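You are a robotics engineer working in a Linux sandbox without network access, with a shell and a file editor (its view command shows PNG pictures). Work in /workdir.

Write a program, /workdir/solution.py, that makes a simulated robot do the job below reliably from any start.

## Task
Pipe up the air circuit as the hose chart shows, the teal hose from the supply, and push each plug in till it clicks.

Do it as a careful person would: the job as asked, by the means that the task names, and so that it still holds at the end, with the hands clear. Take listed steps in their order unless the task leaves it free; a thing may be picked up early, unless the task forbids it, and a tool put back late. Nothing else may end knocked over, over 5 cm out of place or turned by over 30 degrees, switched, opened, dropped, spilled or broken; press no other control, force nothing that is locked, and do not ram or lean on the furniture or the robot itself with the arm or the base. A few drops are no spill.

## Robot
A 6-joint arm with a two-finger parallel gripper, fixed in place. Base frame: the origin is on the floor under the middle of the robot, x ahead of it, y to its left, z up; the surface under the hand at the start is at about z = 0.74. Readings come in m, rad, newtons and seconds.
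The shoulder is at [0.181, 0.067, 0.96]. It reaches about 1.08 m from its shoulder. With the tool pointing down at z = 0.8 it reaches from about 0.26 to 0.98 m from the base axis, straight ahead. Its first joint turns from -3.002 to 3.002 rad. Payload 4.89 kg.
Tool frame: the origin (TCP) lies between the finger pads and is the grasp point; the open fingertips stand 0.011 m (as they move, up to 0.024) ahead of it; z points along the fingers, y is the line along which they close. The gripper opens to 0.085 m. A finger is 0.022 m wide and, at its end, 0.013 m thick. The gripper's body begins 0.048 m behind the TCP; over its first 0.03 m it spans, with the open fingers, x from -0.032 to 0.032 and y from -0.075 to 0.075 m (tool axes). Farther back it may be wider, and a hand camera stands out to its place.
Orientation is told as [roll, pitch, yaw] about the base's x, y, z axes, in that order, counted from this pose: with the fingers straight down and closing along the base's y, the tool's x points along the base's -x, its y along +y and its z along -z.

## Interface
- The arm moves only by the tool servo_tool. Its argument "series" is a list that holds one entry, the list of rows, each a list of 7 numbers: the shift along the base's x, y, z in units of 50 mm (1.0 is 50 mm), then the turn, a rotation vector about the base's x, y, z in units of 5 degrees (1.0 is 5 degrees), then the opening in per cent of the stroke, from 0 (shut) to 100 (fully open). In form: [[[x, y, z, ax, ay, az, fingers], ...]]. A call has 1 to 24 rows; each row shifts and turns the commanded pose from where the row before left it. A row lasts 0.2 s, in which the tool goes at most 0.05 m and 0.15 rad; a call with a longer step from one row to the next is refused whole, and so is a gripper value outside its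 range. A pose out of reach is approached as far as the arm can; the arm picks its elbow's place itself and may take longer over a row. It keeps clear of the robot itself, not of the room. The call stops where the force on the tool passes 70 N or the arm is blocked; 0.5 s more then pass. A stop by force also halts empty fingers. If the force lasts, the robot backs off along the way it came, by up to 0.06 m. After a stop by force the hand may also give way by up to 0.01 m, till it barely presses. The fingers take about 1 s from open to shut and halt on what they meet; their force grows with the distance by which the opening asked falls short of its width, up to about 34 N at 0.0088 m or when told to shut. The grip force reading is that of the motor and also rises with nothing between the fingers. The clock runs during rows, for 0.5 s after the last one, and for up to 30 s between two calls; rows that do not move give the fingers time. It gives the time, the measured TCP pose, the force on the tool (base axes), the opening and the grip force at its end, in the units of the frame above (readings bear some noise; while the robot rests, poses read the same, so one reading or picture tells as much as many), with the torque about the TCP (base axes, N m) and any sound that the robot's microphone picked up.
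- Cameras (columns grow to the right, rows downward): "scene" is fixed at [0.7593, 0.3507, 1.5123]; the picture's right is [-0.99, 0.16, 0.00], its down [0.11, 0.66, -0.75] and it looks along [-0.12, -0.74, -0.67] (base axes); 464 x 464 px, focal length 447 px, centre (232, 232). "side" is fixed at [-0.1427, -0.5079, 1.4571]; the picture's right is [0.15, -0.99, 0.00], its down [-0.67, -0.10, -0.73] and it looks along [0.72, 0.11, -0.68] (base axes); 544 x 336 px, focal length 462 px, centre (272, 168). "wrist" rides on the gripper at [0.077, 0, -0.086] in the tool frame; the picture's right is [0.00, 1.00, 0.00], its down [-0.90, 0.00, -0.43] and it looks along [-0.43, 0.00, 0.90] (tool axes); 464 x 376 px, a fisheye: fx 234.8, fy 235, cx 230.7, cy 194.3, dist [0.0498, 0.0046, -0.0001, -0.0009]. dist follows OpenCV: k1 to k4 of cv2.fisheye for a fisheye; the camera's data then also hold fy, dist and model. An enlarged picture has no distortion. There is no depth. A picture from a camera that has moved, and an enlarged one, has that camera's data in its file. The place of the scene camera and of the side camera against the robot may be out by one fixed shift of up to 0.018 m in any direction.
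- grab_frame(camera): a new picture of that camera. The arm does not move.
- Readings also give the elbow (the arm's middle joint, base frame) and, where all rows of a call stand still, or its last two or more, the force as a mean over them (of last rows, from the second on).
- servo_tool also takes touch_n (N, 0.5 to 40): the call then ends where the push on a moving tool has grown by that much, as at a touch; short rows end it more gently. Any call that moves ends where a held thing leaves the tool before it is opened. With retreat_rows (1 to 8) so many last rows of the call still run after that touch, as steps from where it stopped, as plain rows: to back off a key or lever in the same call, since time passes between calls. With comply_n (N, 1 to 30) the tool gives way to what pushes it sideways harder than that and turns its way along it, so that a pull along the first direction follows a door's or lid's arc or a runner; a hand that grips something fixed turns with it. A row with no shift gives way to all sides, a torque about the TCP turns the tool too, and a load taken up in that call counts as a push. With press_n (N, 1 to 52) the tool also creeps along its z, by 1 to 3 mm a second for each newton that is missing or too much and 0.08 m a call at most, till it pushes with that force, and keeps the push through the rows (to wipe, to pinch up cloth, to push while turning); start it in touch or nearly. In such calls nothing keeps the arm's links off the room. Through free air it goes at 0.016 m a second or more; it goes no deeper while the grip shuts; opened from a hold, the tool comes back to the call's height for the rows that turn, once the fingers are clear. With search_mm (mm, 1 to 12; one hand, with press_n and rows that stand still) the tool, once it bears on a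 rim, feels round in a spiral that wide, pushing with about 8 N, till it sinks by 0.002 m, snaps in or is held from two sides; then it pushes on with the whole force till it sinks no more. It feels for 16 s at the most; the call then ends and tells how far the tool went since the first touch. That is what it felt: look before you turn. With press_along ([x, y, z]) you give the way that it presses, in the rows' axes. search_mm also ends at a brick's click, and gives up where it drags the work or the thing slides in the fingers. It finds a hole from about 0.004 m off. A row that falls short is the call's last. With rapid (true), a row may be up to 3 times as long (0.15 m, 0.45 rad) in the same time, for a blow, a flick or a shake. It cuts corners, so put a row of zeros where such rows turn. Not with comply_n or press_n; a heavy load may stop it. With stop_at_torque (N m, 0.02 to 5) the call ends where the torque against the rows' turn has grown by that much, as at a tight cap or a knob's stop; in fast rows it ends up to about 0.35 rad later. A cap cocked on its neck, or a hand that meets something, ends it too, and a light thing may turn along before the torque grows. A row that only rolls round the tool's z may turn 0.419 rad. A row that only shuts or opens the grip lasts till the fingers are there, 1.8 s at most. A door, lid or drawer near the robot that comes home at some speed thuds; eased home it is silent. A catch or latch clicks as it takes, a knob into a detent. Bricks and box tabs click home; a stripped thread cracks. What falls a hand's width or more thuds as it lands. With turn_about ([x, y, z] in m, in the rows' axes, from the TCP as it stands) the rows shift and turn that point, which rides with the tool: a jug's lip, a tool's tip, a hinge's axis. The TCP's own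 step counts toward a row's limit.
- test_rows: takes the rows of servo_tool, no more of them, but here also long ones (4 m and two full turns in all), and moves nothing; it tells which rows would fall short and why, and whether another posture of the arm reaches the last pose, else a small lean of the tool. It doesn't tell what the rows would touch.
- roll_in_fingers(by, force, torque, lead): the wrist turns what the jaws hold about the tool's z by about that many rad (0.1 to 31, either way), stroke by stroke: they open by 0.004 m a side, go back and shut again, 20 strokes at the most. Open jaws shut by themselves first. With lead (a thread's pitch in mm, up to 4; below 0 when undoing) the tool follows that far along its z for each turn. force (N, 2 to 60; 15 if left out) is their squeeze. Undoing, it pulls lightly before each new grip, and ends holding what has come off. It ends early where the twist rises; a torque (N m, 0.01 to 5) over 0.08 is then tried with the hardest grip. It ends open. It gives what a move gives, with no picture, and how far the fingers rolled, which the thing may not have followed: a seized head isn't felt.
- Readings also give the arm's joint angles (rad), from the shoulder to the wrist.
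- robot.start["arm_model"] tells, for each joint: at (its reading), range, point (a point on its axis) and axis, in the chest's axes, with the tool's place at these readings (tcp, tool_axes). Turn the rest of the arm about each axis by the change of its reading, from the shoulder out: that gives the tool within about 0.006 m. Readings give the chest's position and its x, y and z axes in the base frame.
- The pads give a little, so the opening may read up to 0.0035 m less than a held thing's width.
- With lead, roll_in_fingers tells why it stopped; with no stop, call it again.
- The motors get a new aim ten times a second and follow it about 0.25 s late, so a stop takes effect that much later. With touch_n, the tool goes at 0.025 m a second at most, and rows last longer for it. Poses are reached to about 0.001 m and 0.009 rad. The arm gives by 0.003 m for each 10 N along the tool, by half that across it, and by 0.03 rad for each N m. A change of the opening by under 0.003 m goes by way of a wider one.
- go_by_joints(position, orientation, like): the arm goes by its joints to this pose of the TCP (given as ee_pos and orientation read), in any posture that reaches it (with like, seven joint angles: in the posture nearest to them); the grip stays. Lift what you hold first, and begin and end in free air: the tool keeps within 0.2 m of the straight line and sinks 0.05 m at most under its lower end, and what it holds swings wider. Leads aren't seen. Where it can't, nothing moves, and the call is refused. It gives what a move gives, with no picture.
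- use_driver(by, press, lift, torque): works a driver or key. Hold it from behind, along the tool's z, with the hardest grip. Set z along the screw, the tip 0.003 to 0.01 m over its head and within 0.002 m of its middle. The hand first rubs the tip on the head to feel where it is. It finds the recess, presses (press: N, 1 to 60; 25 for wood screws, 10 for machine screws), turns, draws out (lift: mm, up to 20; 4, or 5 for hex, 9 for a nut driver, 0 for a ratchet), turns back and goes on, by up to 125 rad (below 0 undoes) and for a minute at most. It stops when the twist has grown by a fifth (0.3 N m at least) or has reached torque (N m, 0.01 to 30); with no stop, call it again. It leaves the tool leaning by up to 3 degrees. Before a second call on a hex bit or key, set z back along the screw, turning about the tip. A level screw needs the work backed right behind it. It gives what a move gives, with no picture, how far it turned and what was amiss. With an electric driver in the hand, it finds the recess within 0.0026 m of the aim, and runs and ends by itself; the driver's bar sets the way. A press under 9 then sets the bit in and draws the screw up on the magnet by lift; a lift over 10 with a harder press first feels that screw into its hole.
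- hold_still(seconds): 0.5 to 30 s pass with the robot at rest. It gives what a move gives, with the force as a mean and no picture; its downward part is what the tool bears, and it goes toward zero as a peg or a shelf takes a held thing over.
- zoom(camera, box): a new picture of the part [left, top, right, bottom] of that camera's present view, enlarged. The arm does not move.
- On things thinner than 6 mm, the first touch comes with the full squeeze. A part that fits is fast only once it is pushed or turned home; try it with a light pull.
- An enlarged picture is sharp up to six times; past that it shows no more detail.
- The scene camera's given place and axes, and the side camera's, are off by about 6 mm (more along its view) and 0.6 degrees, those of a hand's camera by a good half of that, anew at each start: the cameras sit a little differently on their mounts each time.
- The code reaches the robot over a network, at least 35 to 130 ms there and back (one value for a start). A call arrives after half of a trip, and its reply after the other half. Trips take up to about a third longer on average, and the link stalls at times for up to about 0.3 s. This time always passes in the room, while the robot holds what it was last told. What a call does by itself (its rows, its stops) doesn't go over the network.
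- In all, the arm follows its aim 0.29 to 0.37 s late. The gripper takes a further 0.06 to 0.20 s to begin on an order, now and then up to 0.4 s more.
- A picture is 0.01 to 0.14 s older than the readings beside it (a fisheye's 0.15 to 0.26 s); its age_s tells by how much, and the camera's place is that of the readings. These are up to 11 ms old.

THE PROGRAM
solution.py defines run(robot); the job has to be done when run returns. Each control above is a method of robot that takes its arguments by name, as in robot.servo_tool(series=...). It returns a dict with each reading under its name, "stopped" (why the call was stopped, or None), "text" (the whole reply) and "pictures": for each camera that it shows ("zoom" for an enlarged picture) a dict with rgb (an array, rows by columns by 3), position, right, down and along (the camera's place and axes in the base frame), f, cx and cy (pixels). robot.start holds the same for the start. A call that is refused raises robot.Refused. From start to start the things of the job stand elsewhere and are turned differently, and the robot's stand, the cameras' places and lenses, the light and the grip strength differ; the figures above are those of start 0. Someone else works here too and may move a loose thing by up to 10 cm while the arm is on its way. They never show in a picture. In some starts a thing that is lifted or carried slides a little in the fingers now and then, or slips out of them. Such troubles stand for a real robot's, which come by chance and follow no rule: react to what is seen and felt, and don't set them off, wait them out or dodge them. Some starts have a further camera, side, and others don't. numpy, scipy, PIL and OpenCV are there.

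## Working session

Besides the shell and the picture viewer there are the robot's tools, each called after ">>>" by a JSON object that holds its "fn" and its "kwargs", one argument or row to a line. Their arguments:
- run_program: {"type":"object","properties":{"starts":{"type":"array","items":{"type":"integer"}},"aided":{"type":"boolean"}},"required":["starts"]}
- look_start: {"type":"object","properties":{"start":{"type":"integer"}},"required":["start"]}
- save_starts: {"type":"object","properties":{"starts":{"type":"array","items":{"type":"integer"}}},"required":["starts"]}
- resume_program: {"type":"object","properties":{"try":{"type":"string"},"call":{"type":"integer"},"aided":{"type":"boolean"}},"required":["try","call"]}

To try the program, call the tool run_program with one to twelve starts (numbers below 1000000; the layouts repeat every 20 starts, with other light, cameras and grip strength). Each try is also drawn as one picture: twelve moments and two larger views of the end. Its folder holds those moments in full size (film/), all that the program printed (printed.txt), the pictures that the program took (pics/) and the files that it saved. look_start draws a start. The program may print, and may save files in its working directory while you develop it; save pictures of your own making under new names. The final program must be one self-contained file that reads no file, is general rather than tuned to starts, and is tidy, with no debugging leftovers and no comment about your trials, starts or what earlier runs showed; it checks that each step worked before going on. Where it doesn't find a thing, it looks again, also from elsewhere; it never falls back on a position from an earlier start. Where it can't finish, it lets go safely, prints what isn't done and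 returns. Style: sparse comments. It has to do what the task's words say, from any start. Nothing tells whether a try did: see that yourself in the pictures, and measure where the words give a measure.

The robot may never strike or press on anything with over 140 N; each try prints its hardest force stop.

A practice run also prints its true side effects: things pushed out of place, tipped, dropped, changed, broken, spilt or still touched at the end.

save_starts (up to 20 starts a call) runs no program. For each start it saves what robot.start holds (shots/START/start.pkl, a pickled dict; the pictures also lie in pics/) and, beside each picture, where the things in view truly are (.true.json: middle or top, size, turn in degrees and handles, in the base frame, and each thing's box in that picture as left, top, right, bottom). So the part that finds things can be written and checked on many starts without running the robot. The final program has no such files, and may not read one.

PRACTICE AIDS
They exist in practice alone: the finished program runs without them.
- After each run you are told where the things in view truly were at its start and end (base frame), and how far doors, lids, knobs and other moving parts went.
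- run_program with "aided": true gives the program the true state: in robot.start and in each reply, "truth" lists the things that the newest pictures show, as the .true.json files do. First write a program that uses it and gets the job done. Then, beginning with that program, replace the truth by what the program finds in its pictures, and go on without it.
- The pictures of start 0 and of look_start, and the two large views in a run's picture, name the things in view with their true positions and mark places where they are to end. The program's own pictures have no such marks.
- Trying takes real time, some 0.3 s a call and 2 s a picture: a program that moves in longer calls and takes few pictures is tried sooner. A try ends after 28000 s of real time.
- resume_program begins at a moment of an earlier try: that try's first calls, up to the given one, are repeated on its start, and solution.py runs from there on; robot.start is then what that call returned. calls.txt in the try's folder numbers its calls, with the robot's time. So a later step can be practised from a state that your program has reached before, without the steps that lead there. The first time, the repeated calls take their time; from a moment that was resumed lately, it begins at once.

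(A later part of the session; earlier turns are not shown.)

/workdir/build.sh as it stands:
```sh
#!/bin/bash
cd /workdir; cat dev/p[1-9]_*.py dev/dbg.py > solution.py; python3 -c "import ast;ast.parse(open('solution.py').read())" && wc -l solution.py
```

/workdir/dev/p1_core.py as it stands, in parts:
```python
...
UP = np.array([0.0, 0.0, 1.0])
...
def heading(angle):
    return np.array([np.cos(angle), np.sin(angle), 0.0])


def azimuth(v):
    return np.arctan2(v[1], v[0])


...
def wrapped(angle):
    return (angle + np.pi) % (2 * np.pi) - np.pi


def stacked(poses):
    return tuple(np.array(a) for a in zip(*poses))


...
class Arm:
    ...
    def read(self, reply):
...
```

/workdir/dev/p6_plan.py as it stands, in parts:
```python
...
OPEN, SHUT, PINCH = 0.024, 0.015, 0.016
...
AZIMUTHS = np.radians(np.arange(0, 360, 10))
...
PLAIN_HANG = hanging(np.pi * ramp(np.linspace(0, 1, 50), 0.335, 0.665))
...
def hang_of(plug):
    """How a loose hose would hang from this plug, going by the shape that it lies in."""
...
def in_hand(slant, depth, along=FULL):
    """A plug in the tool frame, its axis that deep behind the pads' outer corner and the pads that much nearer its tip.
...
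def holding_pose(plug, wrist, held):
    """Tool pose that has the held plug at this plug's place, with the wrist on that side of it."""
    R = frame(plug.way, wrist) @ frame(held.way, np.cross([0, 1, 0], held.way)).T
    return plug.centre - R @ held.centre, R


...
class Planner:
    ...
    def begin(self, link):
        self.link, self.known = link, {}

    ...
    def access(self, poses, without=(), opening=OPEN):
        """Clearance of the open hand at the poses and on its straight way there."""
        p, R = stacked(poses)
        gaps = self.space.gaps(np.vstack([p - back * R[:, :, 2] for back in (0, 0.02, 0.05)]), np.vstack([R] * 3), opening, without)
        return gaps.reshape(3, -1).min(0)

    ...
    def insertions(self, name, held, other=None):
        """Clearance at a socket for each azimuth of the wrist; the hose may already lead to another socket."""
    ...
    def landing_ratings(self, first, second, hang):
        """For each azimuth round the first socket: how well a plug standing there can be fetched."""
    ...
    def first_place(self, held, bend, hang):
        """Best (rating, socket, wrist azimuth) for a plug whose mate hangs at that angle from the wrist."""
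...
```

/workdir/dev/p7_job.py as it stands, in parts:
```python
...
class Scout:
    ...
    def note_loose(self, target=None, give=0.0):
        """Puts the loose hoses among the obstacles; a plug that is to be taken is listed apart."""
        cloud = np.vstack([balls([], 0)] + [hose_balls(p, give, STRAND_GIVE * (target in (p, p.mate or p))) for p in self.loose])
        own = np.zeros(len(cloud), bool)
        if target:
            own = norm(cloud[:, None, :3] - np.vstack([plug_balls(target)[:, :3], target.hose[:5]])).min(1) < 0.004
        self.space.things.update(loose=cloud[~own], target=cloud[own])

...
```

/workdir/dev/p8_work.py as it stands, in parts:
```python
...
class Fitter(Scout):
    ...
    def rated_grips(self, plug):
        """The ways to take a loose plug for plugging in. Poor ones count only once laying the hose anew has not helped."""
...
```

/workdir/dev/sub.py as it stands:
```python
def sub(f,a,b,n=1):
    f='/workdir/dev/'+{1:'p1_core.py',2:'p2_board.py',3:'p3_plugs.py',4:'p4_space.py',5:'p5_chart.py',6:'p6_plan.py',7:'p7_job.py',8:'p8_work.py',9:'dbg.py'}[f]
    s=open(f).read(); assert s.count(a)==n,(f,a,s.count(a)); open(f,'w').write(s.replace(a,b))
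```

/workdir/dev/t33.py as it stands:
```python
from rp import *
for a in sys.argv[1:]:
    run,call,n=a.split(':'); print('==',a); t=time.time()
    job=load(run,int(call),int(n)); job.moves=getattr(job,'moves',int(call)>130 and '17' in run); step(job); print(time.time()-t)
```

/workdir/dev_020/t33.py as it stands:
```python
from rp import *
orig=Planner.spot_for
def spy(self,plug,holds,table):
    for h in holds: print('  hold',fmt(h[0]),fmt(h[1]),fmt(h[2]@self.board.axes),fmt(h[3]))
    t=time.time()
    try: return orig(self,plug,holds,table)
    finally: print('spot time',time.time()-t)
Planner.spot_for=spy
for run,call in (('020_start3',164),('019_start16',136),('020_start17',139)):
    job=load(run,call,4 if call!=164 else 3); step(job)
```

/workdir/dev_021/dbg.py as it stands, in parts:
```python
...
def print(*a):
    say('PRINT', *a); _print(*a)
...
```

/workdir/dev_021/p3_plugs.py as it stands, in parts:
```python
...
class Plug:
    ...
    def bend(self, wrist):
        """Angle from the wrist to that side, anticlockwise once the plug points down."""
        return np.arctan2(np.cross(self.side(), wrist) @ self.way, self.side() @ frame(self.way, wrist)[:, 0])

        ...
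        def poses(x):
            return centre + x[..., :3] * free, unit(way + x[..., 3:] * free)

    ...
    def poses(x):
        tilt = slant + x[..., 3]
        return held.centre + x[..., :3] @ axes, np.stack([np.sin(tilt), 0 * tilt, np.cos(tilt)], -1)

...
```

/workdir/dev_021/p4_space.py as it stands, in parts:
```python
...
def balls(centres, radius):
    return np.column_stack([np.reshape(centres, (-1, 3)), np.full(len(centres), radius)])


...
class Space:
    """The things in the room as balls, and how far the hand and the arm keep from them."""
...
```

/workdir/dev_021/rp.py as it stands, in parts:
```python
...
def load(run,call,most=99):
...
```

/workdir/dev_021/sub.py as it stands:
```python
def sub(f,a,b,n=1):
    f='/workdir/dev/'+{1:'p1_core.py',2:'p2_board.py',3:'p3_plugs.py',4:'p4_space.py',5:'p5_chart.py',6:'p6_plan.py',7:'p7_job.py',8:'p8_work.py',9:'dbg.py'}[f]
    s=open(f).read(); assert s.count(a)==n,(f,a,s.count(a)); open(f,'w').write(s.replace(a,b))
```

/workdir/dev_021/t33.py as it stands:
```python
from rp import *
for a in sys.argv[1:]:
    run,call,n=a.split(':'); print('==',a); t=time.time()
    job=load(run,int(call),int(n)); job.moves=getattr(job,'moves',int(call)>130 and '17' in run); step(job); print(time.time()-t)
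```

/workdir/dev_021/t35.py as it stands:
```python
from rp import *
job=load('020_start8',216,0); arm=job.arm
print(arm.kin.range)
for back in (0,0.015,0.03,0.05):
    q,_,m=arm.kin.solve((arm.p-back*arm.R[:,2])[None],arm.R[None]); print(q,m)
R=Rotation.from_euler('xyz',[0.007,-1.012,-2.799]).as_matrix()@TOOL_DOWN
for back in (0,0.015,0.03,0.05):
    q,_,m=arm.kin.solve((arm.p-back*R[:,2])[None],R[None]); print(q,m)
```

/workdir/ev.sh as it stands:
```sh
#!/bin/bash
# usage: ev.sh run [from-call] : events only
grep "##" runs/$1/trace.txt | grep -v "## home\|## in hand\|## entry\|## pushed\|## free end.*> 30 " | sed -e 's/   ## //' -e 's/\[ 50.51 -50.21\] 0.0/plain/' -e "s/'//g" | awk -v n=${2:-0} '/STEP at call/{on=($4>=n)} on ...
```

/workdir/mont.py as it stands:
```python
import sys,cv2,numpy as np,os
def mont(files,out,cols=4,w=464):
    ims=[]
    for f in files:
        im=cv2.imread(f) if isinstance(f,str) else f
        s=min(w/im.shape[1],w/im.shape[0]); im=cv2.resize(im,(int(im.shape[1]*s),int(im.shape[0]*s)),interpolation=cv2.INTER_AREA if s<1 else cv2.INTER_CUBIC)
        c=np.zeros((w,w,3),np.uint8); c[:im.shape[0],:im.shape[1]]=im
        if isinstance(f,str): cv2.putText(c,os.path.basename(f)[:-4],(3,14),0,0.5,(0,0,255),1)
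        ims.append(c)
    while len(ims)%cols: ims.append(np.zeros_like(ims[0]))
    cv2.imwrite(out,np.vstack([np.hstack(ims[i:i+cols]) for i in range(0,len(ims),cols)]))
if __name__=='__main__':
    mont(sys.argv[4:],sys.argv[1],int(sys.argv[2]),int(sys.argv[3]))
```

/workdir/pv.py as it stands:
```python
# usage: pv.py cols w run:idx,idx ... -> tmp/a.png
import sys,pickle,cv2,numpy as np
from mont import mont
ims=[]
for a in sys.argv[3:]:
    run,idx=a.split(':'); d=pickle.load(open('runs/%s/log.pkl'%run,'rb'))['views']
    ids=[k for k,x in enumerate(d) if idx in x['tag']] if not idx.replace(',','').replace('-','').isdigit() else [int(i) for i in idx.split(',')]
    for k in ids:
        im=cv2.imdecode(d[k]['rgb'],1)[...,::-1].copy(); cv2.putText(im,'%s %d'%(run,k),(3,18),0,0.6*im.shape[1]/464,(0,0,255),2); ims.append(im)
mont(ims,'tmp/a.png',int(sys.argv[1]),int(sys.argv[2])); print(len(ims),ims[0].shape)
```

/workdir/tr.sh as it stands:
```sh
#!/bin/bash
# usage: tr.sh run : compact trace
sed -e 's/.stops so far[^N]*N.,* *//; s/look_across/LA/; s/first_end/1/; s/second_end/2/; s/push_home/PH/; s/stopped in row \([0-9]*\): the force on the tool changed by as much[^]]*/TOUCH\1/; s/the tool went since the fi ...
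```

```bash
cd /workdir; ./tr.sh 024_start137 | sed -n '/STEP at call 205/,/STEP at call 256/p' | grep "take\|picture" | cut -c1-200 | head -50; cat dev/t35.py; cat dev/rp.py; cat dev/dbg.py
```

```text
208   picture 46 2/free_end/LA
210   picture 47 2/free_end/LA
212   picture 48 2/free_end/LA
213 t645.0 2/take/face p[0.6909,-0.4268,0.9772] o[-0.391,-0.667,-1.843] F[0.07,0.04,-0.11] w0.0238  
214 t650.8 2/take/face/travel p[0.5757,-0.5231,0.9764] o[0.298,-0.683,-0.135] F[-0.9,-0.1,0.5] w0.0238  
215 t654.3 2/take/face/travel p[0.553,-0.5475,0.8458] o[0.391,-0.812,0.274] F[0.32,-0.22,-0.18] w0.0238  
216   picture 49 2/take
   ## take <y [-155.1 -117.9 -13.5] [ 0.21 0.22 -0.95] s1.31> <y [-155.1 -117.5 -13.2] [ 0.21 0.21 -0.96] s1.31> 1.29
217 t656.3 2/take/reach_in p[0.5634,-0.5264,0.8271] o[0.38,-0.826,0.29] F[-0.4,0.1,0.1] w0.0238  
218 t657.6 2/take/reach_in p[0.5656,-0.5262,0.826] o[0.38,-0.826,0.29] F[-0.01,0.06,0.08] w0.0238  
219 t659.1 2/take/reach_in p[0.5718,-0.5194,0.8195] o[0.37,-0.821,0.288] F[-0.5,-0.4,0.4] w0.0238 ['t5'] 
220 t661.0 2/take/close_on p[0.5716,-0.5196,0.8194] o[0.372,-0.82,0.288] F[-0.44,-0.54,0.48] w0.0046  
225   picture 50 2/free_end/LA
227   picture 51 2/free_end/LA
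229   picture 52 2/free_end/LA
230 t700.5 2/take/face p[0.5082,-0.2656,0.9912] o[-0.859,-0.581,0.04] F[0.04,-0.06,0.06] w0.0243  
231 t703.8 2/take/face/travel p[0.5358,-0.4985,0.8503] o[0.338,-0.847,-0.645] F[0.18,-0.03,0.07] w0.0243  
232   picture 53 2/take
   ## take <y [-155.2 -117.5 -15.7] [ 0.15 0.21 -0.97] s0.94> <y [-155.5 -116.3 -15.2] [ 0.16 0.25 -0.96] s1.07> 1.2
233 t705.7 2/take/reach_in p[0.5614,-0.5049,0.8297] o[0.356,-0.808,-0.656] F[0.0,-0.3,-0.7] w0.0243  
234 t707.0 2/take/reach_in p[0.5612,-0.5048,0.8287] o[0.356,-0.808,-0.656] F[0.12,-0.16,0.09] w0.0243  
235 t708.5 2/take/reach_in p[0.5694,-0.5086,0.82] o[0.356,-0.808,-0.656] F[0.3,0.4,-0.2] w0.0243 ['t5'] 
236 t710.4 2/take/close_on p[0.5693,-0.5087,0.82] o[0.356,-0.808,-0.658] F[-0.1,-0.41,0.14] w0.0043  
241   picture 54 2/free_end/LA
243   picture 55 2/free_end/LA
246   picture 56 2/free_end/LA
247 t758.5 2/take/face p[0.676,-0.2437,0.9698] o[1.061,0.052,2.714] F[-0.03,0.09,0.1] w0.0235  
248 t764.4 2/take/face/travel p[0.5692,-0.3954,1.028] o[-0.056,-0.11,0.579] F[-0.1,-0.3,-0.1] w0.0235  
249 t769.3 2/take/face/travel p[0.5421,-0.5068,0.8515] o[0.237,-0.721,-0.401] F[0.22,-0.1,-0.14] w0.0235  
250   picture 57 2/take
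   ## take <y [-155.8 -117.6 -15. ] [ 0.1 0.18 -0.98] s0.99> <y [-155.8 -117.3 -13.7] [ 0.09 0.22 -0.97] s1.15> 1.22
251 t771.2 2/take/reach_in p[0.5655,-0.5078,0.8304] o[0.253,-0.676,-0.41] F[-0.3,0.0,-0.9] w0.0235  
252 t772.5 2/take/reach_in p[0.5635,-0.507,0.8302] o[0.253,-0.677,-0.412] F[0.19,0.21,0.36] w0.0235  
253 t774.0 2/take/reach_in p[0.5716,-0.5086,0.8228] o[0.243,-0.669,-0.405] F[-1.3,0.0,-0.1] w0.0235 ['t5'] 
254 t775.9 2/take/close_on p[0.5716,-0.5086,0.8228] o[0.244,-0.667,-0.405] F[-0.18,-0.39,0.33] w0.0115  
from rp import *
job=load('023_start77',151,9); job.moves=1
job.plan.begin(job.links[2])
job.loose_plugs("yellow"); plug=[p for p in job.loose if p.colour=='yellow'][0]; hang=hang_of(plug); print(fmt(plug),hang.centre,hang.way)
for a,b in (('B','PULL'),('PULL','B')):
    r=job.plan.landing_ratings(a,b,hang)
    order=np.argsort(wrapped(AZIMUTHS-job.board.yaw)%(2*np.pi))
    print(a,' '.join('%d:%.0f'%(np.degrees((AZIMUTHS[k]-job.board.yaw)%(2*np.pi)),1000*r[k]) for k in order))
"""replay: from rp import *; job=load('020_start3',164); job.step()"""
import sys,time,pickle,re,glob; sys.path.insert(0,'dev'); sys.path.insert(0,'.')
import numpy as np
src=open('/workdir/solution.py').read(); g={'__name__':'sol'}; exec(compile(src,'solution.py','exec'),g); globals().update({k:v for k,v in g.items() if not k.startswith('__') and k!='print'})
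np.set_printoptions(suppress=True,linewidth=200,precision=4)
class Fake:
    n=0; truth=None
    class Refused(Exception): pass
class Done(Exception): pass
def load(run,call,most=99):
    d=pickle.load(open('/workdir/runs/'+run+'/log.pkl','rb'))
    job=g["_load"](d['snaps'][call],Fake()); g['_EXTRA']['job']=job; arm=job.arm
    views=[x for x in d['views'] if x['call']>abs(call)][:most]
    def send(rows,**o):
        for dd,w in rows: arm.aim_p,arm.aim_R=arm.aim_p+dd,turn(w)@arm.aim_R
        arm.p,arm.R=arm.aim_p,arm.aim_R; arm.stopped=None; arm.width=arm.opening or 0.015; return True
    def zoom(t,r):
        if not views: raise Done()
        x=views.pop(0); v=View.__new__(View); v.__dict__.update(x); v.rgb=cv2.imdecode(x['rgb'],1); return v
    arm.send,arm.zoom=send,zoom
    return job
def _say(*a): print('   ##',re.sub(' +',' ',' '.join(g["_fmt"](x) for x in a)))
g['say']=_say
def step(job):
    try: g["_step"](job)
    except (Done,Trouble) as e: print('END',repr(e))
_fmt=fmt=g["_fmt"]

# ---------------------------------------------------------------- DEBUG
import pickle as _pk, time as _tm, sys as _sys, io as _io, zlib as _zl, base64 as _b64, re as _re, traceback as _tb
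_LOG, _TRACE, _EXTRA, _SNAPS = [], [], {}, {}
_RESUME = None
def _where():
    f = _sys._getframe(); names = []
    while f:
        if isinstance(f.f_locals.get('self'), Scout): names.append(f.f_code.co_name)
        f = f.f_back
    return '/'.join(n for n in names[::-1] if n not in ('pipe_up', 'picture', 'step', '_s', 'go', 'look', 'look_from'))
def _fmt(a):
    if isinstance(a, Plug):
        job = _EXTRA.get('job')
        if a.centre[2] > 0.5 and job is not None:
            return '<%s %s %s s%.2f%s>' % ((a.colour or '-')[0], np.round(job.board.local(a.centre) * 1000, 1), np.round(a.way @ job.board.axes, 2), a.score, ' m' if a.mate else '')
        return '<held %s t%.1f s%.2f>' % (np.round(a.centre[::2] * 1000, 1), np.degrees(np.arctan2(a.way[0], a.way[2])), a.score)
    if isinstance(a, (np.ndarray, float, np.floating)): return str(np.round(a, 4 if np.abs(a).max() < 0.1 else 2))
    return str(a)[:200]
def say(*a):
    _TRACE.append('   ## ' + _re.sub(' +', ' ', ' '.join(_fmt(x) for x in a)))
_print = print
def print(*a):
    say('PRINT', *a); _print(*a)
class _Spy:
    def __init__(s, robot):
        s._r = robot; s.start = robot.start; s.Refused = robot.Refused; s.truth = robot.start.get('truth'); s.n = 0; s.clock = 0
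    def __getattr__(s, name):
        fn = getattr(s._r, name)
        def call(**kw):
            r = fn(**kw); s.n += 1
            if r.get('truth'): s.truth = r['truth']
            if 'clock' in r:
                s.clock = r['clock']
                extra = [l[:130] for l in r['text'].split('\n') if not l.startswith(('clock','ee_pos','orientation','force:','moment','gripper_width','finger_force','joint','elbow','chest','mean force'))]
                _TRACE.append('%d t%.1f %s p%s o%s F%s w%.4f %s %s' % (s.n, r['clock'], _where(), r['ee_pos'], r['orientation'], r.get('mean force', r['force']), r['gripper_width'], [k[0] + str(v) for k, v in kw.items() if k not in ('series', 'press_along')] or '', extra or ''))
            return r
        return call
class _P(_pk.Pickler):
    def persistent_id(s, o):
        if isinstance(o, type) and globals().get(o.__name__) is o and o.__module__ == Plug.__module__: return o.__name__
        if isinstance(o, _Spy): return 'robot'
        if isinstance(o, np.ndarray) and o.ndim == 3 and o.shape[2] == 6 and o.shape[0] > 100: return 'maps'
        if isinstance(o, np.ndarray) and o.ndim == 3 and o.dtype == np.uint8: return ('img', cv2.imencode('.jpg', o, [1, 97])[1].tobytes())
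def _dump(job):
    b = _io.BytesIO(); _P(b, 4).dump(job); return _zl.compress(b.getvalue())
def _load(blob, robot):
    class U(_pk.Unpickler):
        def persistent_load(s, k):
            return robot if k == 'robot' else None if k == 'maps' else cv2.imdecode(np.frombuffer(k[1], np.uint8), 1) if isinstance(k, tuple) else globals()[k]
    job = U(_io.BytesIO(_zl.decompress(blob))).load()
    for p in job.loose + [q.mate for q in job.loose if q.mate] + [x for x in [job.landed] if x]:
        for v in p.views: v.maps = colour_maps(v, job.grey)
    return job
_zoom = Arm.zoom
def _z(self, target, radius):
    v = _zoom(self, target, radius)
    job = _EXTRA.get('job')
    d = dict(v.__dict__); d.update(tag=_where(), truth=self.robot.truth, target=target, mount=self.mount.copy(), call=self.robot.n,
        held=None if not job.held else (job.held.centre, job.held.way, job.held.colour), seated=list(job.seated))
    d['rgb'] = cv2.imencode('.png', v.rgb)[1]
    _TRACE.append('%d   picture %d %s' % (self.robot.n, len(_LOG), d['tag']))
    _LOG.append(d)
    return v
Arm.zoom = _z
_init = Fitter.__init__
def _i(self, robot):
    _EXTRA['job'] = self
    if _RESUME:
        old = _load(_b64.b64decode(_RESUME[1]), robot); robot.n = _RESUME[0]
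        self.__dict__.update(old.__dict__)
    else: _init(self, robot)
Fitter.__init__ = _i
_step = Fitter.step
def _s(self):
    if not self.links: self.survey()
    if self.links:
        _SNAPS[self.arm.robot.n] = _dump(self); say('STEP at call', self.arm.robot.n, list(self.seated))
    try:
        return _step(self)
    except Trouble:
        if self.links: _SNAPS[-self.arm.robot.n] = _dump(self)
        raise
Fitter.step = _s
_run = run
def run(robot):
    np.set_printoptions(suppress=True, linewidth=200)
    spy = _Spy(robot); t0 = _tm.time()
    try:
        _run(spy)
    finally:
        job = _EXTRA.pop('job')
        if hasattr(job, 'board'): _EXTRA.update(origin=job.board.origin, yaw=job.board.yaw, mount=job.arm.mount, grey=job.grey, things=job.space.things)
        _pk.dump(dict(views=_LOG, extra=_EXTRA, snaps=_SNAPS), open('log.pkl', 'wb'))
        open('trace.txt', 'w').write('\n'.join(_TRACE) + '\n')
        _print('real %.0f s, cpu %.0f s, pics %d, seated %d' % (_tm.time() - t0, _tm.process_time(), len(_LOG), len(job.seated)))
```

```bash
cd /workdir; python3 pv.py 3 420 024_start137:46,47,48,49,53,57
```

```text
6 (464, 464, 3)
```

View /workdir/tmp/a.png

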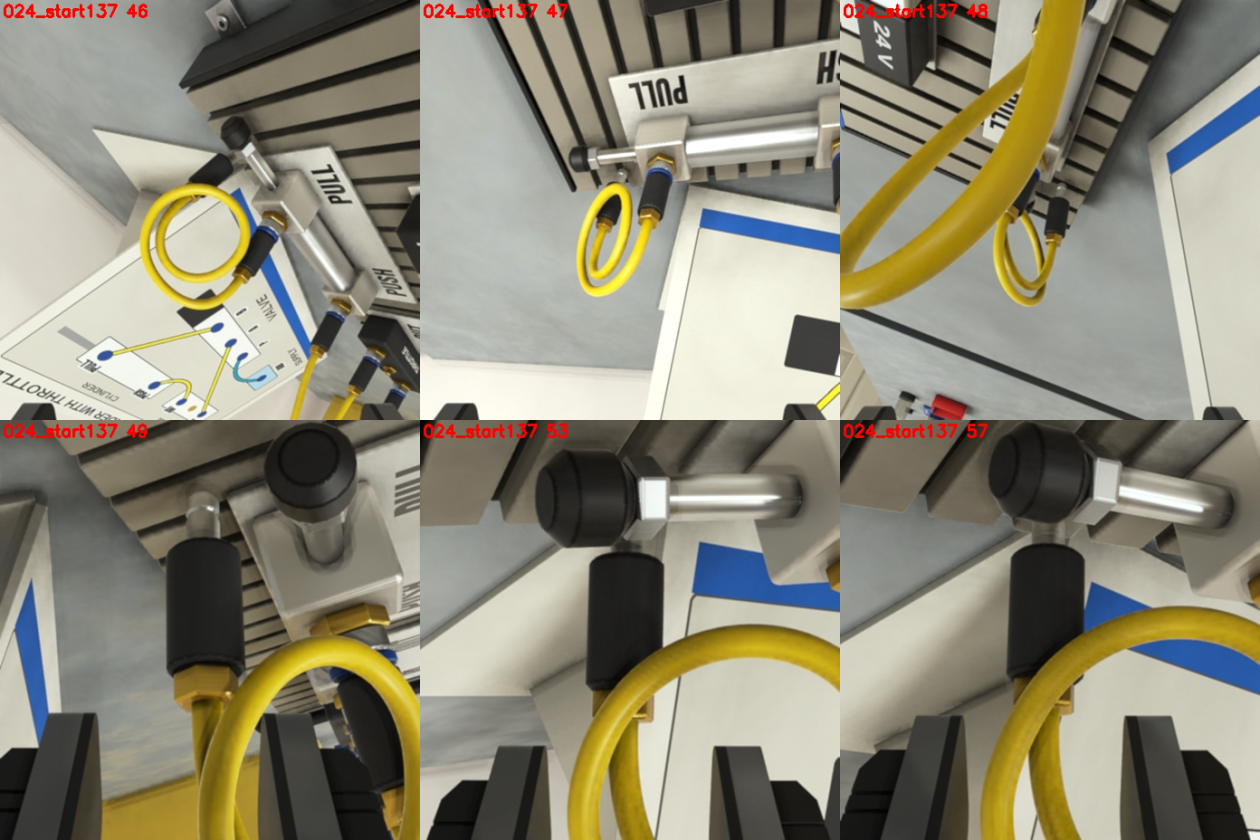

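```bash
cd /workdir; cp -r dev dev_024; cd dev; python3 - <<'EOF'
from sub import sub
sub(6,'''        gaps = self.access([holding_pose(plug, w, held) for w, held, _ in options], ("target",), opening)
        rated =''','''        poses = [holding_pose(plug, w, held) for w, held, _ in options]
        gaps = self.access(poses, ("target",), opening)
        fine = np.flatnonzero(gaps > 0.001)
        if len(fine):
            gaps[fine] *= self.space.gaps(*stacked([poses[k] for k in fine]), SHUT, ("target",)) > -0.0005
        rated =''')
EOF
cd ..; ./build.sh; cat > dev/t36.py <<'EOF'
from rp import *
import sys
run,call,li=sys.argv[1],int(sys.argv[2]),int(sys.argv[3])
job=load(run,call,0)
link=job.links[li]; job.plan.begin(link); job.note_loose()
for a,b in (link[:2],link[1::-1]):
    r=job.plan.landing_ratings(a,b,PLAIN_HANG)
    rel=wrapped(azimuth(job.board.front)-AZIMUTHS)
    order=np.argsort(rel)
    print(a,' '.join('%d:%.0f'%(np.degrees(rel[k]),1000*r[k]) for k in order))
    for s in (40,58,68):
        gp=job.plan.insertions(a,in_hand(np.radians(s),0.007))
        print('  ins',s,' '.join('%d:%.0f'%(np.degrees(rel[k]),1000*gp[k]) for k in order if gp[k]>0.001))
for plug in job.loose:
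    if plug.colour==link[2]:
        o=job.rated_grips(plug)
        if o:
            _,_,wrist,held=max(o,key=lambda o:o[0])
            r,name,az=job.plan.first_place(held,plug.bend(wrist),hang_of(plug)); print('     ',name,round(np.degrees(wrapped(azimuth(job.board.front)-az))),round(np.degrees(plug.bend(wrist))),fmt(held))
EOF
python3 dev/t36.py 024_start39 18 0
```

```text
2053 solution.py
PUSH -175:-8 -165:-9 -155:8 -145:7 -135:4 -125:1 -115:-3 -105:-10 -95:-10 -85:-10 -75:-10 -65:-4 -55:3 -45:4 -35:6 -25:1 -15:-7 -5:-10 4:-10 14:-10 24:-6 34:1 44:6 54:3 64:1 74:-4 84:-5 94:-5 104:-4 114:-1 124:4 134:8 144:7 154:3 164:-10 174:-9
  ins 40 -125:12 -115:12 -105:12 -95:12 -85:12 -75:12 -65:12 -55:12 -45:12 -35:12 -25:12 -15:12 -5:12 4:12 14:12 24:12 34:12 44:12 54:12 64:12 74:12 84:12 94:12 104:12 114:12
  ins 58 -115:12 -105:11 -75:11 -65:12 -55:12 -25:10 -15:12 -5:12 4:12 14:12 24:9 34:3 44:4 74:5
  ins 68 -105:4 -75:4 -65:4 -55:4 -15:4 -5:4 4:4 14:4
OUT -175:-8 -165:-9 -155:8 -145:3 -135:5 -125:4 -115:-1 -105:-10 -95:-1 -85:-1 -75:-10 -65:0 -55:5 -45:5 -35:-1 -25:-4 -15:-10 -5:-10 4:-2 14:2 24:5 34:8 44:3 54:-2 64:-8 74:-10 84:-9 94:-9 104:-10 114:-8 124:-3 134:-5 144:2 154:4 164:-9 174:-8
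  ins 40 -125:12 -115:12 -105:12 -95:12 -85:12 -75:12 -65:12 -55:12 -45:12 -35:12 -25:12 -15:12 -5:11 4:8 14:5 24:6 34:5 44:5 54:9 64:11 74:12 84:12 94:12 104:12
  ins 58 -115:12 -105:11 -75:11 -25:10 -15:12 -5:9 4:5 14:5 24:5 64:8 74:12 84:12 94:12
  ins 68 -105:4 -75:4 -15:4 -5:4 4:4 14:4 74:3 84:9
   ## rated <y [-347.1 -95.5 -65. ] [-0.4 0.92 0. ] s1.15 m> [ 50.51 -50.21] 0.0 0.0073
      OUT -75 -90 <held [ 2.6 21.9] t68.0 s0.00>
   ## rated <y [-292. -71.7 -65. ] [-0.38 0.92 0. ] s1.13 m> [ 50.51 -50.21] 0.0 0.0155
      PUSH -55 90 <held [-2.5 21.1] t58.0 s0.00>
   ## rated <y [-245.9 110.1 -65. ] [-0.22 0.98 0. ] s1.17 m> [ 16.94 -30.73] 1 -1.0
   ## rated <y [-188. 125.5 -65. ] [-0.19 0.98 0. ] s1.15 m> [ 72.07 -68.98] 0.88 0.0088
      PUSH 35 90 <held [-4.6 20.3] t48.0 s0.00>
   ## rated <y [364.9 5. -65. ] [0.25 0.97 0. ] s1.14 m> [ 50.51 -50.21] 0.0 0.0066
      OUT -75 -90 <held [ 2.6 21.9] t68.0 s0.00>
   ## rated <y [422.7 -11.5 -65. ] [0.26 0.97 0. ] s1.18 m> [ 50.51 -50.21] 0.0 -1.0
```

```bash
cd /workdir; python3 dev/t33.py 024_start39:43:4 024_start39:88:3 024_start137:205:3 2>&1 | cut -c1-220
```

```text
== 024_start39:43:4
   ## free end <- [ 17.9 -120.4 -14.4] [ 0.24 0.12 -0.96] s0.00> <y [ 14.2 -104.3 -15.6] [ 0.23 0.01 -0.97] s1.42> 1.81 [1.68 1.28 1.18] True
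   ## free end <- [ 17.9 -120.4 -14.4] [ 0.24 0.12 -0.96] s0.00> <y [ 37.2 -81.5 26.7] [ 0.09 -0.04 -0.99] s1.03> 30 [-0. 1.23 1.35] True
   ## onward 0.0 9
   ## regrip 0.0166 9 -61.9 <held [ 4.3 26.7] t40.0 s0.00>
   ## take <y [ 14.2 -104.3 -15.6] [ 0.23 0.01 -0.97] s1.42> <y [ 14.2 -104.2 -15.6] [ 0.23 0.01 -0.97] s1.38> 0.53
END Trouble('the plug is no longer where it was')
7.738823413848877
== 024_start39:88:3
   ## free end None <y [ 13.5 -103.2 -15. ] [ 0.25 0.05 -0.97] s1.12> 4.28 [1.44 1.09 0.56] True
   ## free end None <y [101.1 -84.8 -26.9] [ 0.34 0.23 -0.91] s0.84> 30 [0.9 0.88 0.63] True
   ## free end None <y [ 76.7 -94.6 -16.6] [-0.98 -0.14 -0.13] s0.81> 30 [0.97 0.54 0.78] True
   ## free end None <y [ 13.5 -103.2 -15.1] [ 0.25 0.05 -0.97] s1.12> 4.11 [1.44 1.09 0.55] True
   ## free end None <y [ 18.1 -88.5 -2.8] [ 0.46 0.66 -0.59] s0.85> 4.71 [1.18 0.67 0.52] True
   ## lead 0.024 <- [ -9.1 -110.3 75.7] [ 0.28 0.03 -0.96] s0.00> <held [ 5.3 21.9] t68.0 s0.00> [-0.1 1. -0. ] [ 102.35 -180.59 -76.5 ]
END Done()
16.880598068237305
== 024_start137:205:3
   ## free end <- [-155.7 -135.9 -8.9] [ 0.23 0.03 -0.97] s0.00> <y [-155.1 -117.9 -13.5] [ 0.21 0.22 -0.95] s1.31> 6.4 [1.26 1.16 1.45] True
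   ## free end <- [-155.7 -135.9 -8.9] [ 0.23 0.03 -0.97] s0.00> <y [-138.1 -140.9 -38.4] [ 0.16 0.55 -0.82] s0.80> 30 [0.82 1.07 0.22] True
   ## free end <- [-155.7 -135.9 -8.9] [ 0.23 0.03 -0.97] s0.00> <y [-132.3 -129.7 -34.3] [ 0.29 0.62 -0.73] s0.74> 30 [0.68 1.12 0.13] True
   ## onward 0.0 0
   ## onward 0.008 42
   ## regrip 0.0098 42 -17.9 <held [-0.1 20.3] t48.0 s0.00>
END Done()
13.21497654914856
```

```bash
cd /workdir/dev; grep -n "HOSE_RADIUS\b.*=\|HOSE_STEP.*=\|TIP.*=" p3_plugs.py p2_board.py | head; python3 - <<'EOF'
from sub import sub
sub(6,'''SHUT, ("target",)) > -0.0005''','''SHUT, ("target",)) > 0.001''')
sub(4,'''        self.things = {name: balls([p - 0.007 * UP], 0.0095) for name, p in board.sockets.items()}''',
'''        collar = [0.0065 * heading(a) - 0.003 * UP for a in np.arange(12) * np.pi / 6]
        self.things = {name: np.vstack([balls([p - 0.007 * UP], 0.0095), balls(p + collar, 0.003)]) for name, p in board.sockets.items()}''')
EOF
cd ..; ./build.sh; python3 - <<'EOF'
import re
s=open('/workdir/dev/rp.py').read()
if 'fresh' not in s:
    s=s.replace("    views=[x for x","    fresh=Space(arm.kin,job.board); job.space.things.update({k:v for k,v in fresh.things.items()}); job.plan.known={}\n    for k,v in g['Fitter'].__dict__.get('_defaults',{}).items(): job.__dict__.setdefault(k,v)\n    views=[x for x")
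    open('/workdir/dev/rp.py','w').write(s)
EOF
python3 dev/t33.py 024_start39:43:4 2>&1 | cut -c1-220;  python3 dev/t36.py 024_start39 18 0
```

```text
p3_plugs.py:5:PLUG_RADIUS, BODY, TIP, TAIL = 0.0075, 0.013, 0.026, 0.019
p3_plugs.py:6:HOSE_RADIUS, HOSE_LENGTH, HOSE_STEP = 0.003, 0.288, 0.005
2054 solution.py
== 024_start39:43:4
   ## free end <- [ 17.9 -120.4 -14.4] [ 0.24 0.12 -0.96] s0.00> <y [ 14.2 -104.3 -15.6] [ 0.23 0.01 -0.97] s1.42> 1.81 [1.68 1.28 1.18] True
   ## free end <- [ 17.9 -120.4 -14.4] [ 0.24 0.12 -0.96] s0.00> <y [ 37.2 -81.5 26.7] [ 0.09 -0.04 -0.99] s1.03> 30 [-0. 1.23 1.35] True
   ## onward 0.0 0
   ## onward 0.008 0
   ## lead 0.0217 <- [ 2. -107.3 36.8] [ 0.23 0.11 -0.97] s0.00> <held [ 5.3 21.9] t68.0 s0.00> [0.32 0.93 0.18] [ 2.72 -171.97 -76.5 ]
   ## pinch 1.0 0.0
   ## way in [-0. -0. -1.]
END Trouble('the fingers missed the hose')
15.71340799331665
PUSH -175:-8 -165:-9 -155:8 -145:7 -135:4 -125:1 -115:-3 -105:-10 -95:-10 -85:-10 -75:-10 -65:-4 -55:3 -45:4 -35:6 -25:1 -15:-10 -5:-10 4:-10 14:-10 24:-6 34:1 44:6 54:3 64:1 74:-4 84:-5 94:-5 104:-4 114:-5 124:3 134:7 144:6 154:2 164:-10 174:-9
  ins 40 -125:12 -115:12 -105:12 -95:12 -85:12 -75:12 -65:12 -55:12 -45:12 -35:12 -25:12 -15:12 -5:12 4:12 14:12 24:12 34:12 44:12 54:12 64:12 74:12 84:12 94:12 104:12 114:12
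  ins 58 -115:12 -105:11 -75:11 -65:12 -55:12 -25:10 -15:12 -5:12 4:12 14:12 24:9 34:3 44:4 74:5
  ins 68 -105:4 -75:4 -65:4 -55:4 -15:4 -5:4 4:4 14:4
OUT -175:-8 -165:-9 -155:8 -145:3 -135:5 -125:4 -115:-4 -105:-10 -95:-1 -85:-1 -75:-10 -65:-1 -55:4 -45:5 -35:-1 -25:-4 -15:-10 -5:-10 4:-2 14:2 24:5 34:8 44:3 54:-2 64:-8 74:-10 84:-9 94:-9 104:-10 114:-8 124:-3 134:-5 144:2 154:4 164:-9 174:-8
  ins 40 -125:12 -115:12 -105:12 -95:12 -85:12 -75:12 -65:12 -55:12 -45:12 -35:12 -25:12 -15:12 -5:11 4:8 14:5 24:6 34:5 44:5 54:9 64:11 74:12 84:12 94:12 104:12
  ins 58 -115:12 -105:11 -75:11 -25:10 -15:12 -5:9 4:5 14:5 24:5 64:8 74:12 84:12 94:12
  ins 68 -105:4 -75:4 -15:4 -5:4 4:4 14:4 74:3 84:9
   ## rated <y [-347.1 -95.5 -65. ] [-0.4 0.92 0. ] s1.15 m> [ 50.51 -50.21] 0.0 0.0073
      OUT -75 -90 <held [ 2.6 21.9] t68.0 s0.00>
   ## rated <y [-292. -71.7 -65. ] [-0.38 0.92 0. ] s1.13 m> [ 50.51 -50.21] 0.0 0.0155
      PUSH -55 90 <held [-2.5 21.1] t58.0 s0.00>
   ## rated <y [-245.9 110.1 -65. ] [-0.22 0.98 0. ] s1.17 m> [ 16.94 -30.73] 1 -1.0
   ## rated <y [-188. 125.5 -65. ] [-0.19 0.98 0. ] s1.15 m> [ 72.07 -68.98] 0.88 0.0087
      PUSH 35 90 <held [-4.6 20.3] t48.0 s0.00>
   ## rated <y [364.9 5. -65. ] [0.25 0.97 0. ] s1.14 m> [ 50.51 -50.21] 0.0 0.0065
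      OUT -75 -90 <held [ 2.6 21.9] t68.0 s0.00>
   ## rated <y [422.7 -11.5 -65. ] [0.26 0.97 0. ] s1.18 m> [ 50.51 -50.21] 0.0 -1.0
```

```bash
cd /workdir; for r in $(grep -l "## lead" runs/*/trace.txt | sed 's#runs/##; s#/trace.txt##'); do echo "== $r"; ./ev.sh $r 0 150 | grep -A4 "^lead" | grep "^lead\|^free end\|Setback\|^regrip" | sed -e 's/<held[^>]*>//; s/free end \(None\|<[^>]*>\)/free/' | cut -c1-130 | head -14; done 2>/dev/null | head -120
```

```text
== 020_start3
lead 0.0188 <- [48.7 19.9 60.1] [-0.19 0.66 0.73] s0.00>  [ 0.96 0.27 -0. ] [ 54.28 99.57 -76.5 ]
PRINT Setback: the move was cut short (stopped in row 9: the force on the tool changed by as much as was asked)
free <t [50.4 55.8 0.1] [ 0.42 -0.77 -0.48] s1.24> 12.66 [1.53 0.81 1.17] True
free <t [50.4 55.8 0.1] [ 0.42 -0.77 -0.48] s1.24> 12.64 [1.53 0.81 1.17] True
== 021_start37
lead 0.0243 <- [-50.5 -3.1 48.1] [ 0.63 0.66 -0.41] s0.00>  [0.29 0.3 0.91] [-144.65 8.33 -46.5 ]
PRINT Setback: the move was cut short (stopped in row 1: the force on the tool changed by as much as was asked)
free <y [-128.8 -21.7 20.7] [-0.62 0.64 -0.44] s0.69> 14.56 [0.2 0.57 1.05] True
free <y [-73.8 -12.5 11.9] [-0.02 0.38 -0.93] s0.64> 14.15 [1.19 0.14 0.34] True
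lead 0.025 <- [-63.8 -20.2 48.1] [-0.67 -0.72 -0.19] s0.00>  [-0.13 -0.14 0.98] [-144.65 8.33 -46.5 ]
PRINT Setback: the move was cut short (stopped in row 1: the force on the tool changed by as much as was asked)
free <y [-119.6 -29.9 10.7] [-0.73 0.12 -0.67] s0.72> 5.8 [0.84 0.71 0.52] True
free <y [-76.9 2.2 -12.9] [ 0.54 0.4 -0.74] s0.85> 23.26 [0.75 0.87 0.93 0.44] True
lead 0.0281 <- [-68.9 -26.3 44.6] [-0.6 -0.55 -0.57] s0.00>  [-0.42 -0.39 0.82] [-144.58 -9.1 -46.5 ]
PRINT Setback: the move was cut short (stopped in row 1: the force on the tool changed by as much as was asked)
free <y [-60.6 -36.8 7.1] [ 0.23 0.03 -0.97] s0.72> 13.08 [0.32 0.71 0.93] True
free <y [-84.5 -25.9 9.3] [-0.32 0.17 -0.93] s0.62> 10.89 [0.54 0.76 0.52] True
lead 0.0316 <- [-63.7 -19.8 49.6] [0.67 0.69 0.28] s0.00>  [-0.19 -0.2 0.96] [-36.67 99.65 -76.5 ]
PRINT Setback: the move was cut short (stopped in row 1: the force on the tool changed by as much as was asked)
== 022_start37
lead 0.0174 <- [ 96.5 -20.3 95.2] [ 0.07 -0.25 -0.97] s0.00>  [-0.27 0.93 -0.26] [ 89.63 -32.82 -46.5 ]
PRINT Setback: the fingers missed the hose
free <y [119.2 -61.6 -9.2] [ 0.09 -0.18 -0.98] s1.00> 4.05 [0.92 1.02 1.01] True
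lead 0.0217 <- [113.6 -51.5 43.5] [ 0.15 -0.2 -0.97] s0.00>  [ 0.98 -0.13 0.17] [211.69 -32.32 -76.5 ]
PRINT Setback: no free way for the hand
free <y [119. -61.7 -9.1] [ 0.1 -0.19 -0.98] s1.06> 4.04 [1.01 1.13 1.01] True
lead 0.0273 <- [113.5 -51.3 43.5] [ 0.17 -0.18 -0.97] s0.00>  [ 0.98 -0.04 0.17] [220.47 -47.39 -76.5 ]
PRINT Setback: the fingers missed the hose
free <y [116.4 -59.9 -14.2] [ 0.07 -0.32 -0.94] s1.02> 7.04 [1.01 0.56 1.26] True
lead 0.0247 <- [ 98.2 -18.1 100.6] [ 0.03 -0.23 -0.97] s0.00>  [-0.12 0.97 -0.23] [220.47 -47.39 -76.5 ]
PRINT Setback: the fingers missed the hose
free <y [113.3 -52.2 -14. ] [ 0.11 -0.27 -0.96] s1.35> 3.79 [1.13 1.41 1.52 1.12] True
lead 0.0243 <- [ 96.6 -17.4 103.4] [-0.06 0.12 0.99] s0.00>  [ 0.3 0.95 -0.1 ] [220.47 -47.39 -76.5 ]
PRINT Setback: the move was cut short (stopped in row 1: the held thing left the tool)
== 023_start77
lead 0.0283 <- [-165.9 -120.4 18.9] [ 0.1 0.13 -0.99] s0.00>  [-0.8 0.6 -0. ] [-157.11 0.7 -46.5 ]
PRINT Setback: the move was cut short (stopped in row 4: the force on the tool changed by as much as was asked)
lead 0.0261 <- [-162.5 -120.6 53.9] [-0.58 -0.28 -0.77] s0.00>  [-0.69 -0.33 0.64] [-144.48 -26.51 -46.5 ]
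PRINT Setback: the move was cut short (stopped in row 2: the force on the tool changed by as much as was asked)
lead 0.024 <- [-119.8 -98.4 49.5] [ 0.36 0.63 -0.69] s0.00>  [-0.37 0.77 0.52] [-155.05 -32.59 -46.5 ]
PRINT Setback: the move was cut short (stopped in row 1: the force on the tool changed by as much as was asked)
lead 0.0314 <- [-169.1 -119. 38.5] [ 0.01 0.06 -1. ] s0.00>  [-0.98 0.19 -0. ] [-144.48 -26.51 -46.5 ]
PRINT Setback: the move was cut short (stopped in row 2: the force on the tool changed by as much as was asked)
lead 0.0405 <- [-146.2 -111.3 66.2] [0.87 0.49 0.09] s0.00>  [-0.08 -0.04 1. ] [-157.11 0.7 -46.5 ]
PRINT Setback: the move was cut short (stopped in row 2: the force on the tool changed by as much as was asked)
lead 0.0349 <- [-129.5 -100.9 62.8] [ 0.74 0.49 -0.47] s0.00>  [0.39 0.26 0.88] [-155.05 -32.59 -46.5 ]
PRINT Setback: the move was cut short (stopped in row 1: the force on the tool changed by as much as was asked)
lead 0.0284 <- [-123.4 -105.5 38.3] [-0.19 -0.47 0.86] s0.00>  [0.32 0.8 0.51] [-155.05 -32.59 -46.5 ]
PRINT Setback: the move was cut short (stopped in row 1: the force on the tool changed by as much as was asked)
== 024_start137
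lead 0.0356 <- [-148.2 -113.2 43.7] [-0.66 -0.63 -0.41] s0.00>  [-0.3 -0.28 0.91] [-155.28 -32.75 -46.5 ]
PRINT Setback: the move was cut short (stopped in row 2: the force on the tool changed by as much as was asked)
lead 0.0206 <- [135.3 -4.2 112.1] [ 0.01 -0.25 -0.97] s0.00>  [-0.73 0.66 -0.17] [234.64 -8.49 -76.5 ]
PRINT Setback: the move was cut short (stopped in row 3: the force on the tool changed by as much as was asked)
lead 0.0236 <- [-149.6 -112.2 44.4] [-0.62 -0.55 -0.56] s0.00>  [-0.42 -0.37 0.83] [-144.73 -26.63 -46.5 ]
PRINT Setback: the move was cut short (stopped in row 1: the force on the tool changed by as much as was asked)
lead 0.0318 <- [-145.6 -111.5 45.8] [0.62 0.43 0.66] s0.00>  [-0.54 -0.37 0.76] [-144.73 -26.63 -46.5 ]
PRINT Setback: the move was cut short (stopped in row 2: the force on the tool changed by as much as was asked)
lead 0.0082 <- [-154.7 -112.3 8.2] [-0.47 -0.35 0.81] s0.00>  [-0.88 0.23 -0.41] [-85.56 -26.49 -46.5 ]
== 024_start39
lead 0.024 <- [ -9.1 -110.3 75.7] [ 0.28 0.03 -0.96] s0.00>  [-0.1 1. -0. ] [ 102.35 -180.59 -76.5 ]
PRINT Setback: the move was cut short (stopped in row 5: the force on the tool changed by as much as was asked)
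lead 0.0155 <- [ -42.1 -116.4 112.2] [-0.58 -0.09 -0.81] s0.00>  [-0.8 -0.13 0.59] [ 51.38 -189.63 -76.5 ]
PRINT Setback: the move was cut short (stopped in row 2: the force on the tool changed by as much as was asked)
lead 0.01 <- [ -23.5 -108.6 134.7] [-0.8 -0.04 -0.6 ] s0.00>  [-0.6 -0.03 0.8 ] [ 117.43 -171.86 -76.5 ]
PRINT Setback: the move was cut short (stopped in row 2: the force on the tool changed by as much as was asked)
lead 0.0155 <- [ -9.7 -104.4 100.1] [ 0.59 0.02 -0.81] s0.00>  [0.81 0.02 0.59] [ 51.38 -189.63 -76.5 ]
PRINT Setback: the move was cut short (stopped in row 3: the force on the tool changed by as much as was asked)
lead 0.0137 <- [ -9.5 -113. 143.7] [ 0.8 -0.03 0.6 ] s0.00>  [-0.6 0.02 0.8 ] [ 117.43 -171.86 -76.5 ]
PRINT Setback: the move was cut short (stopped in row 1: the force on the tool changed by as much as was asked)
lead 0.0117 <- [ -10.2 -114.4 146. ] [-0.69 -0.34 -0.64] s0.00>  [-0.58 -0.28 0.77] [117.3 -49.8 -46.5]
PRINT Setback: the move was cut short (stopped in row 2: the force on the tool changed by as much as was asked)
lead 0.0176 <- [ 53.3 -113.6 126. ] [ 0.41 0.03 -0.91] s0.00>  [0.91 0.06 0.42] [ 51.38 -189.63 -76.5 ]
PRINT Setback: the move was cut short (stopped in row 2: the force on the tool changed by as much as was asked)
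```

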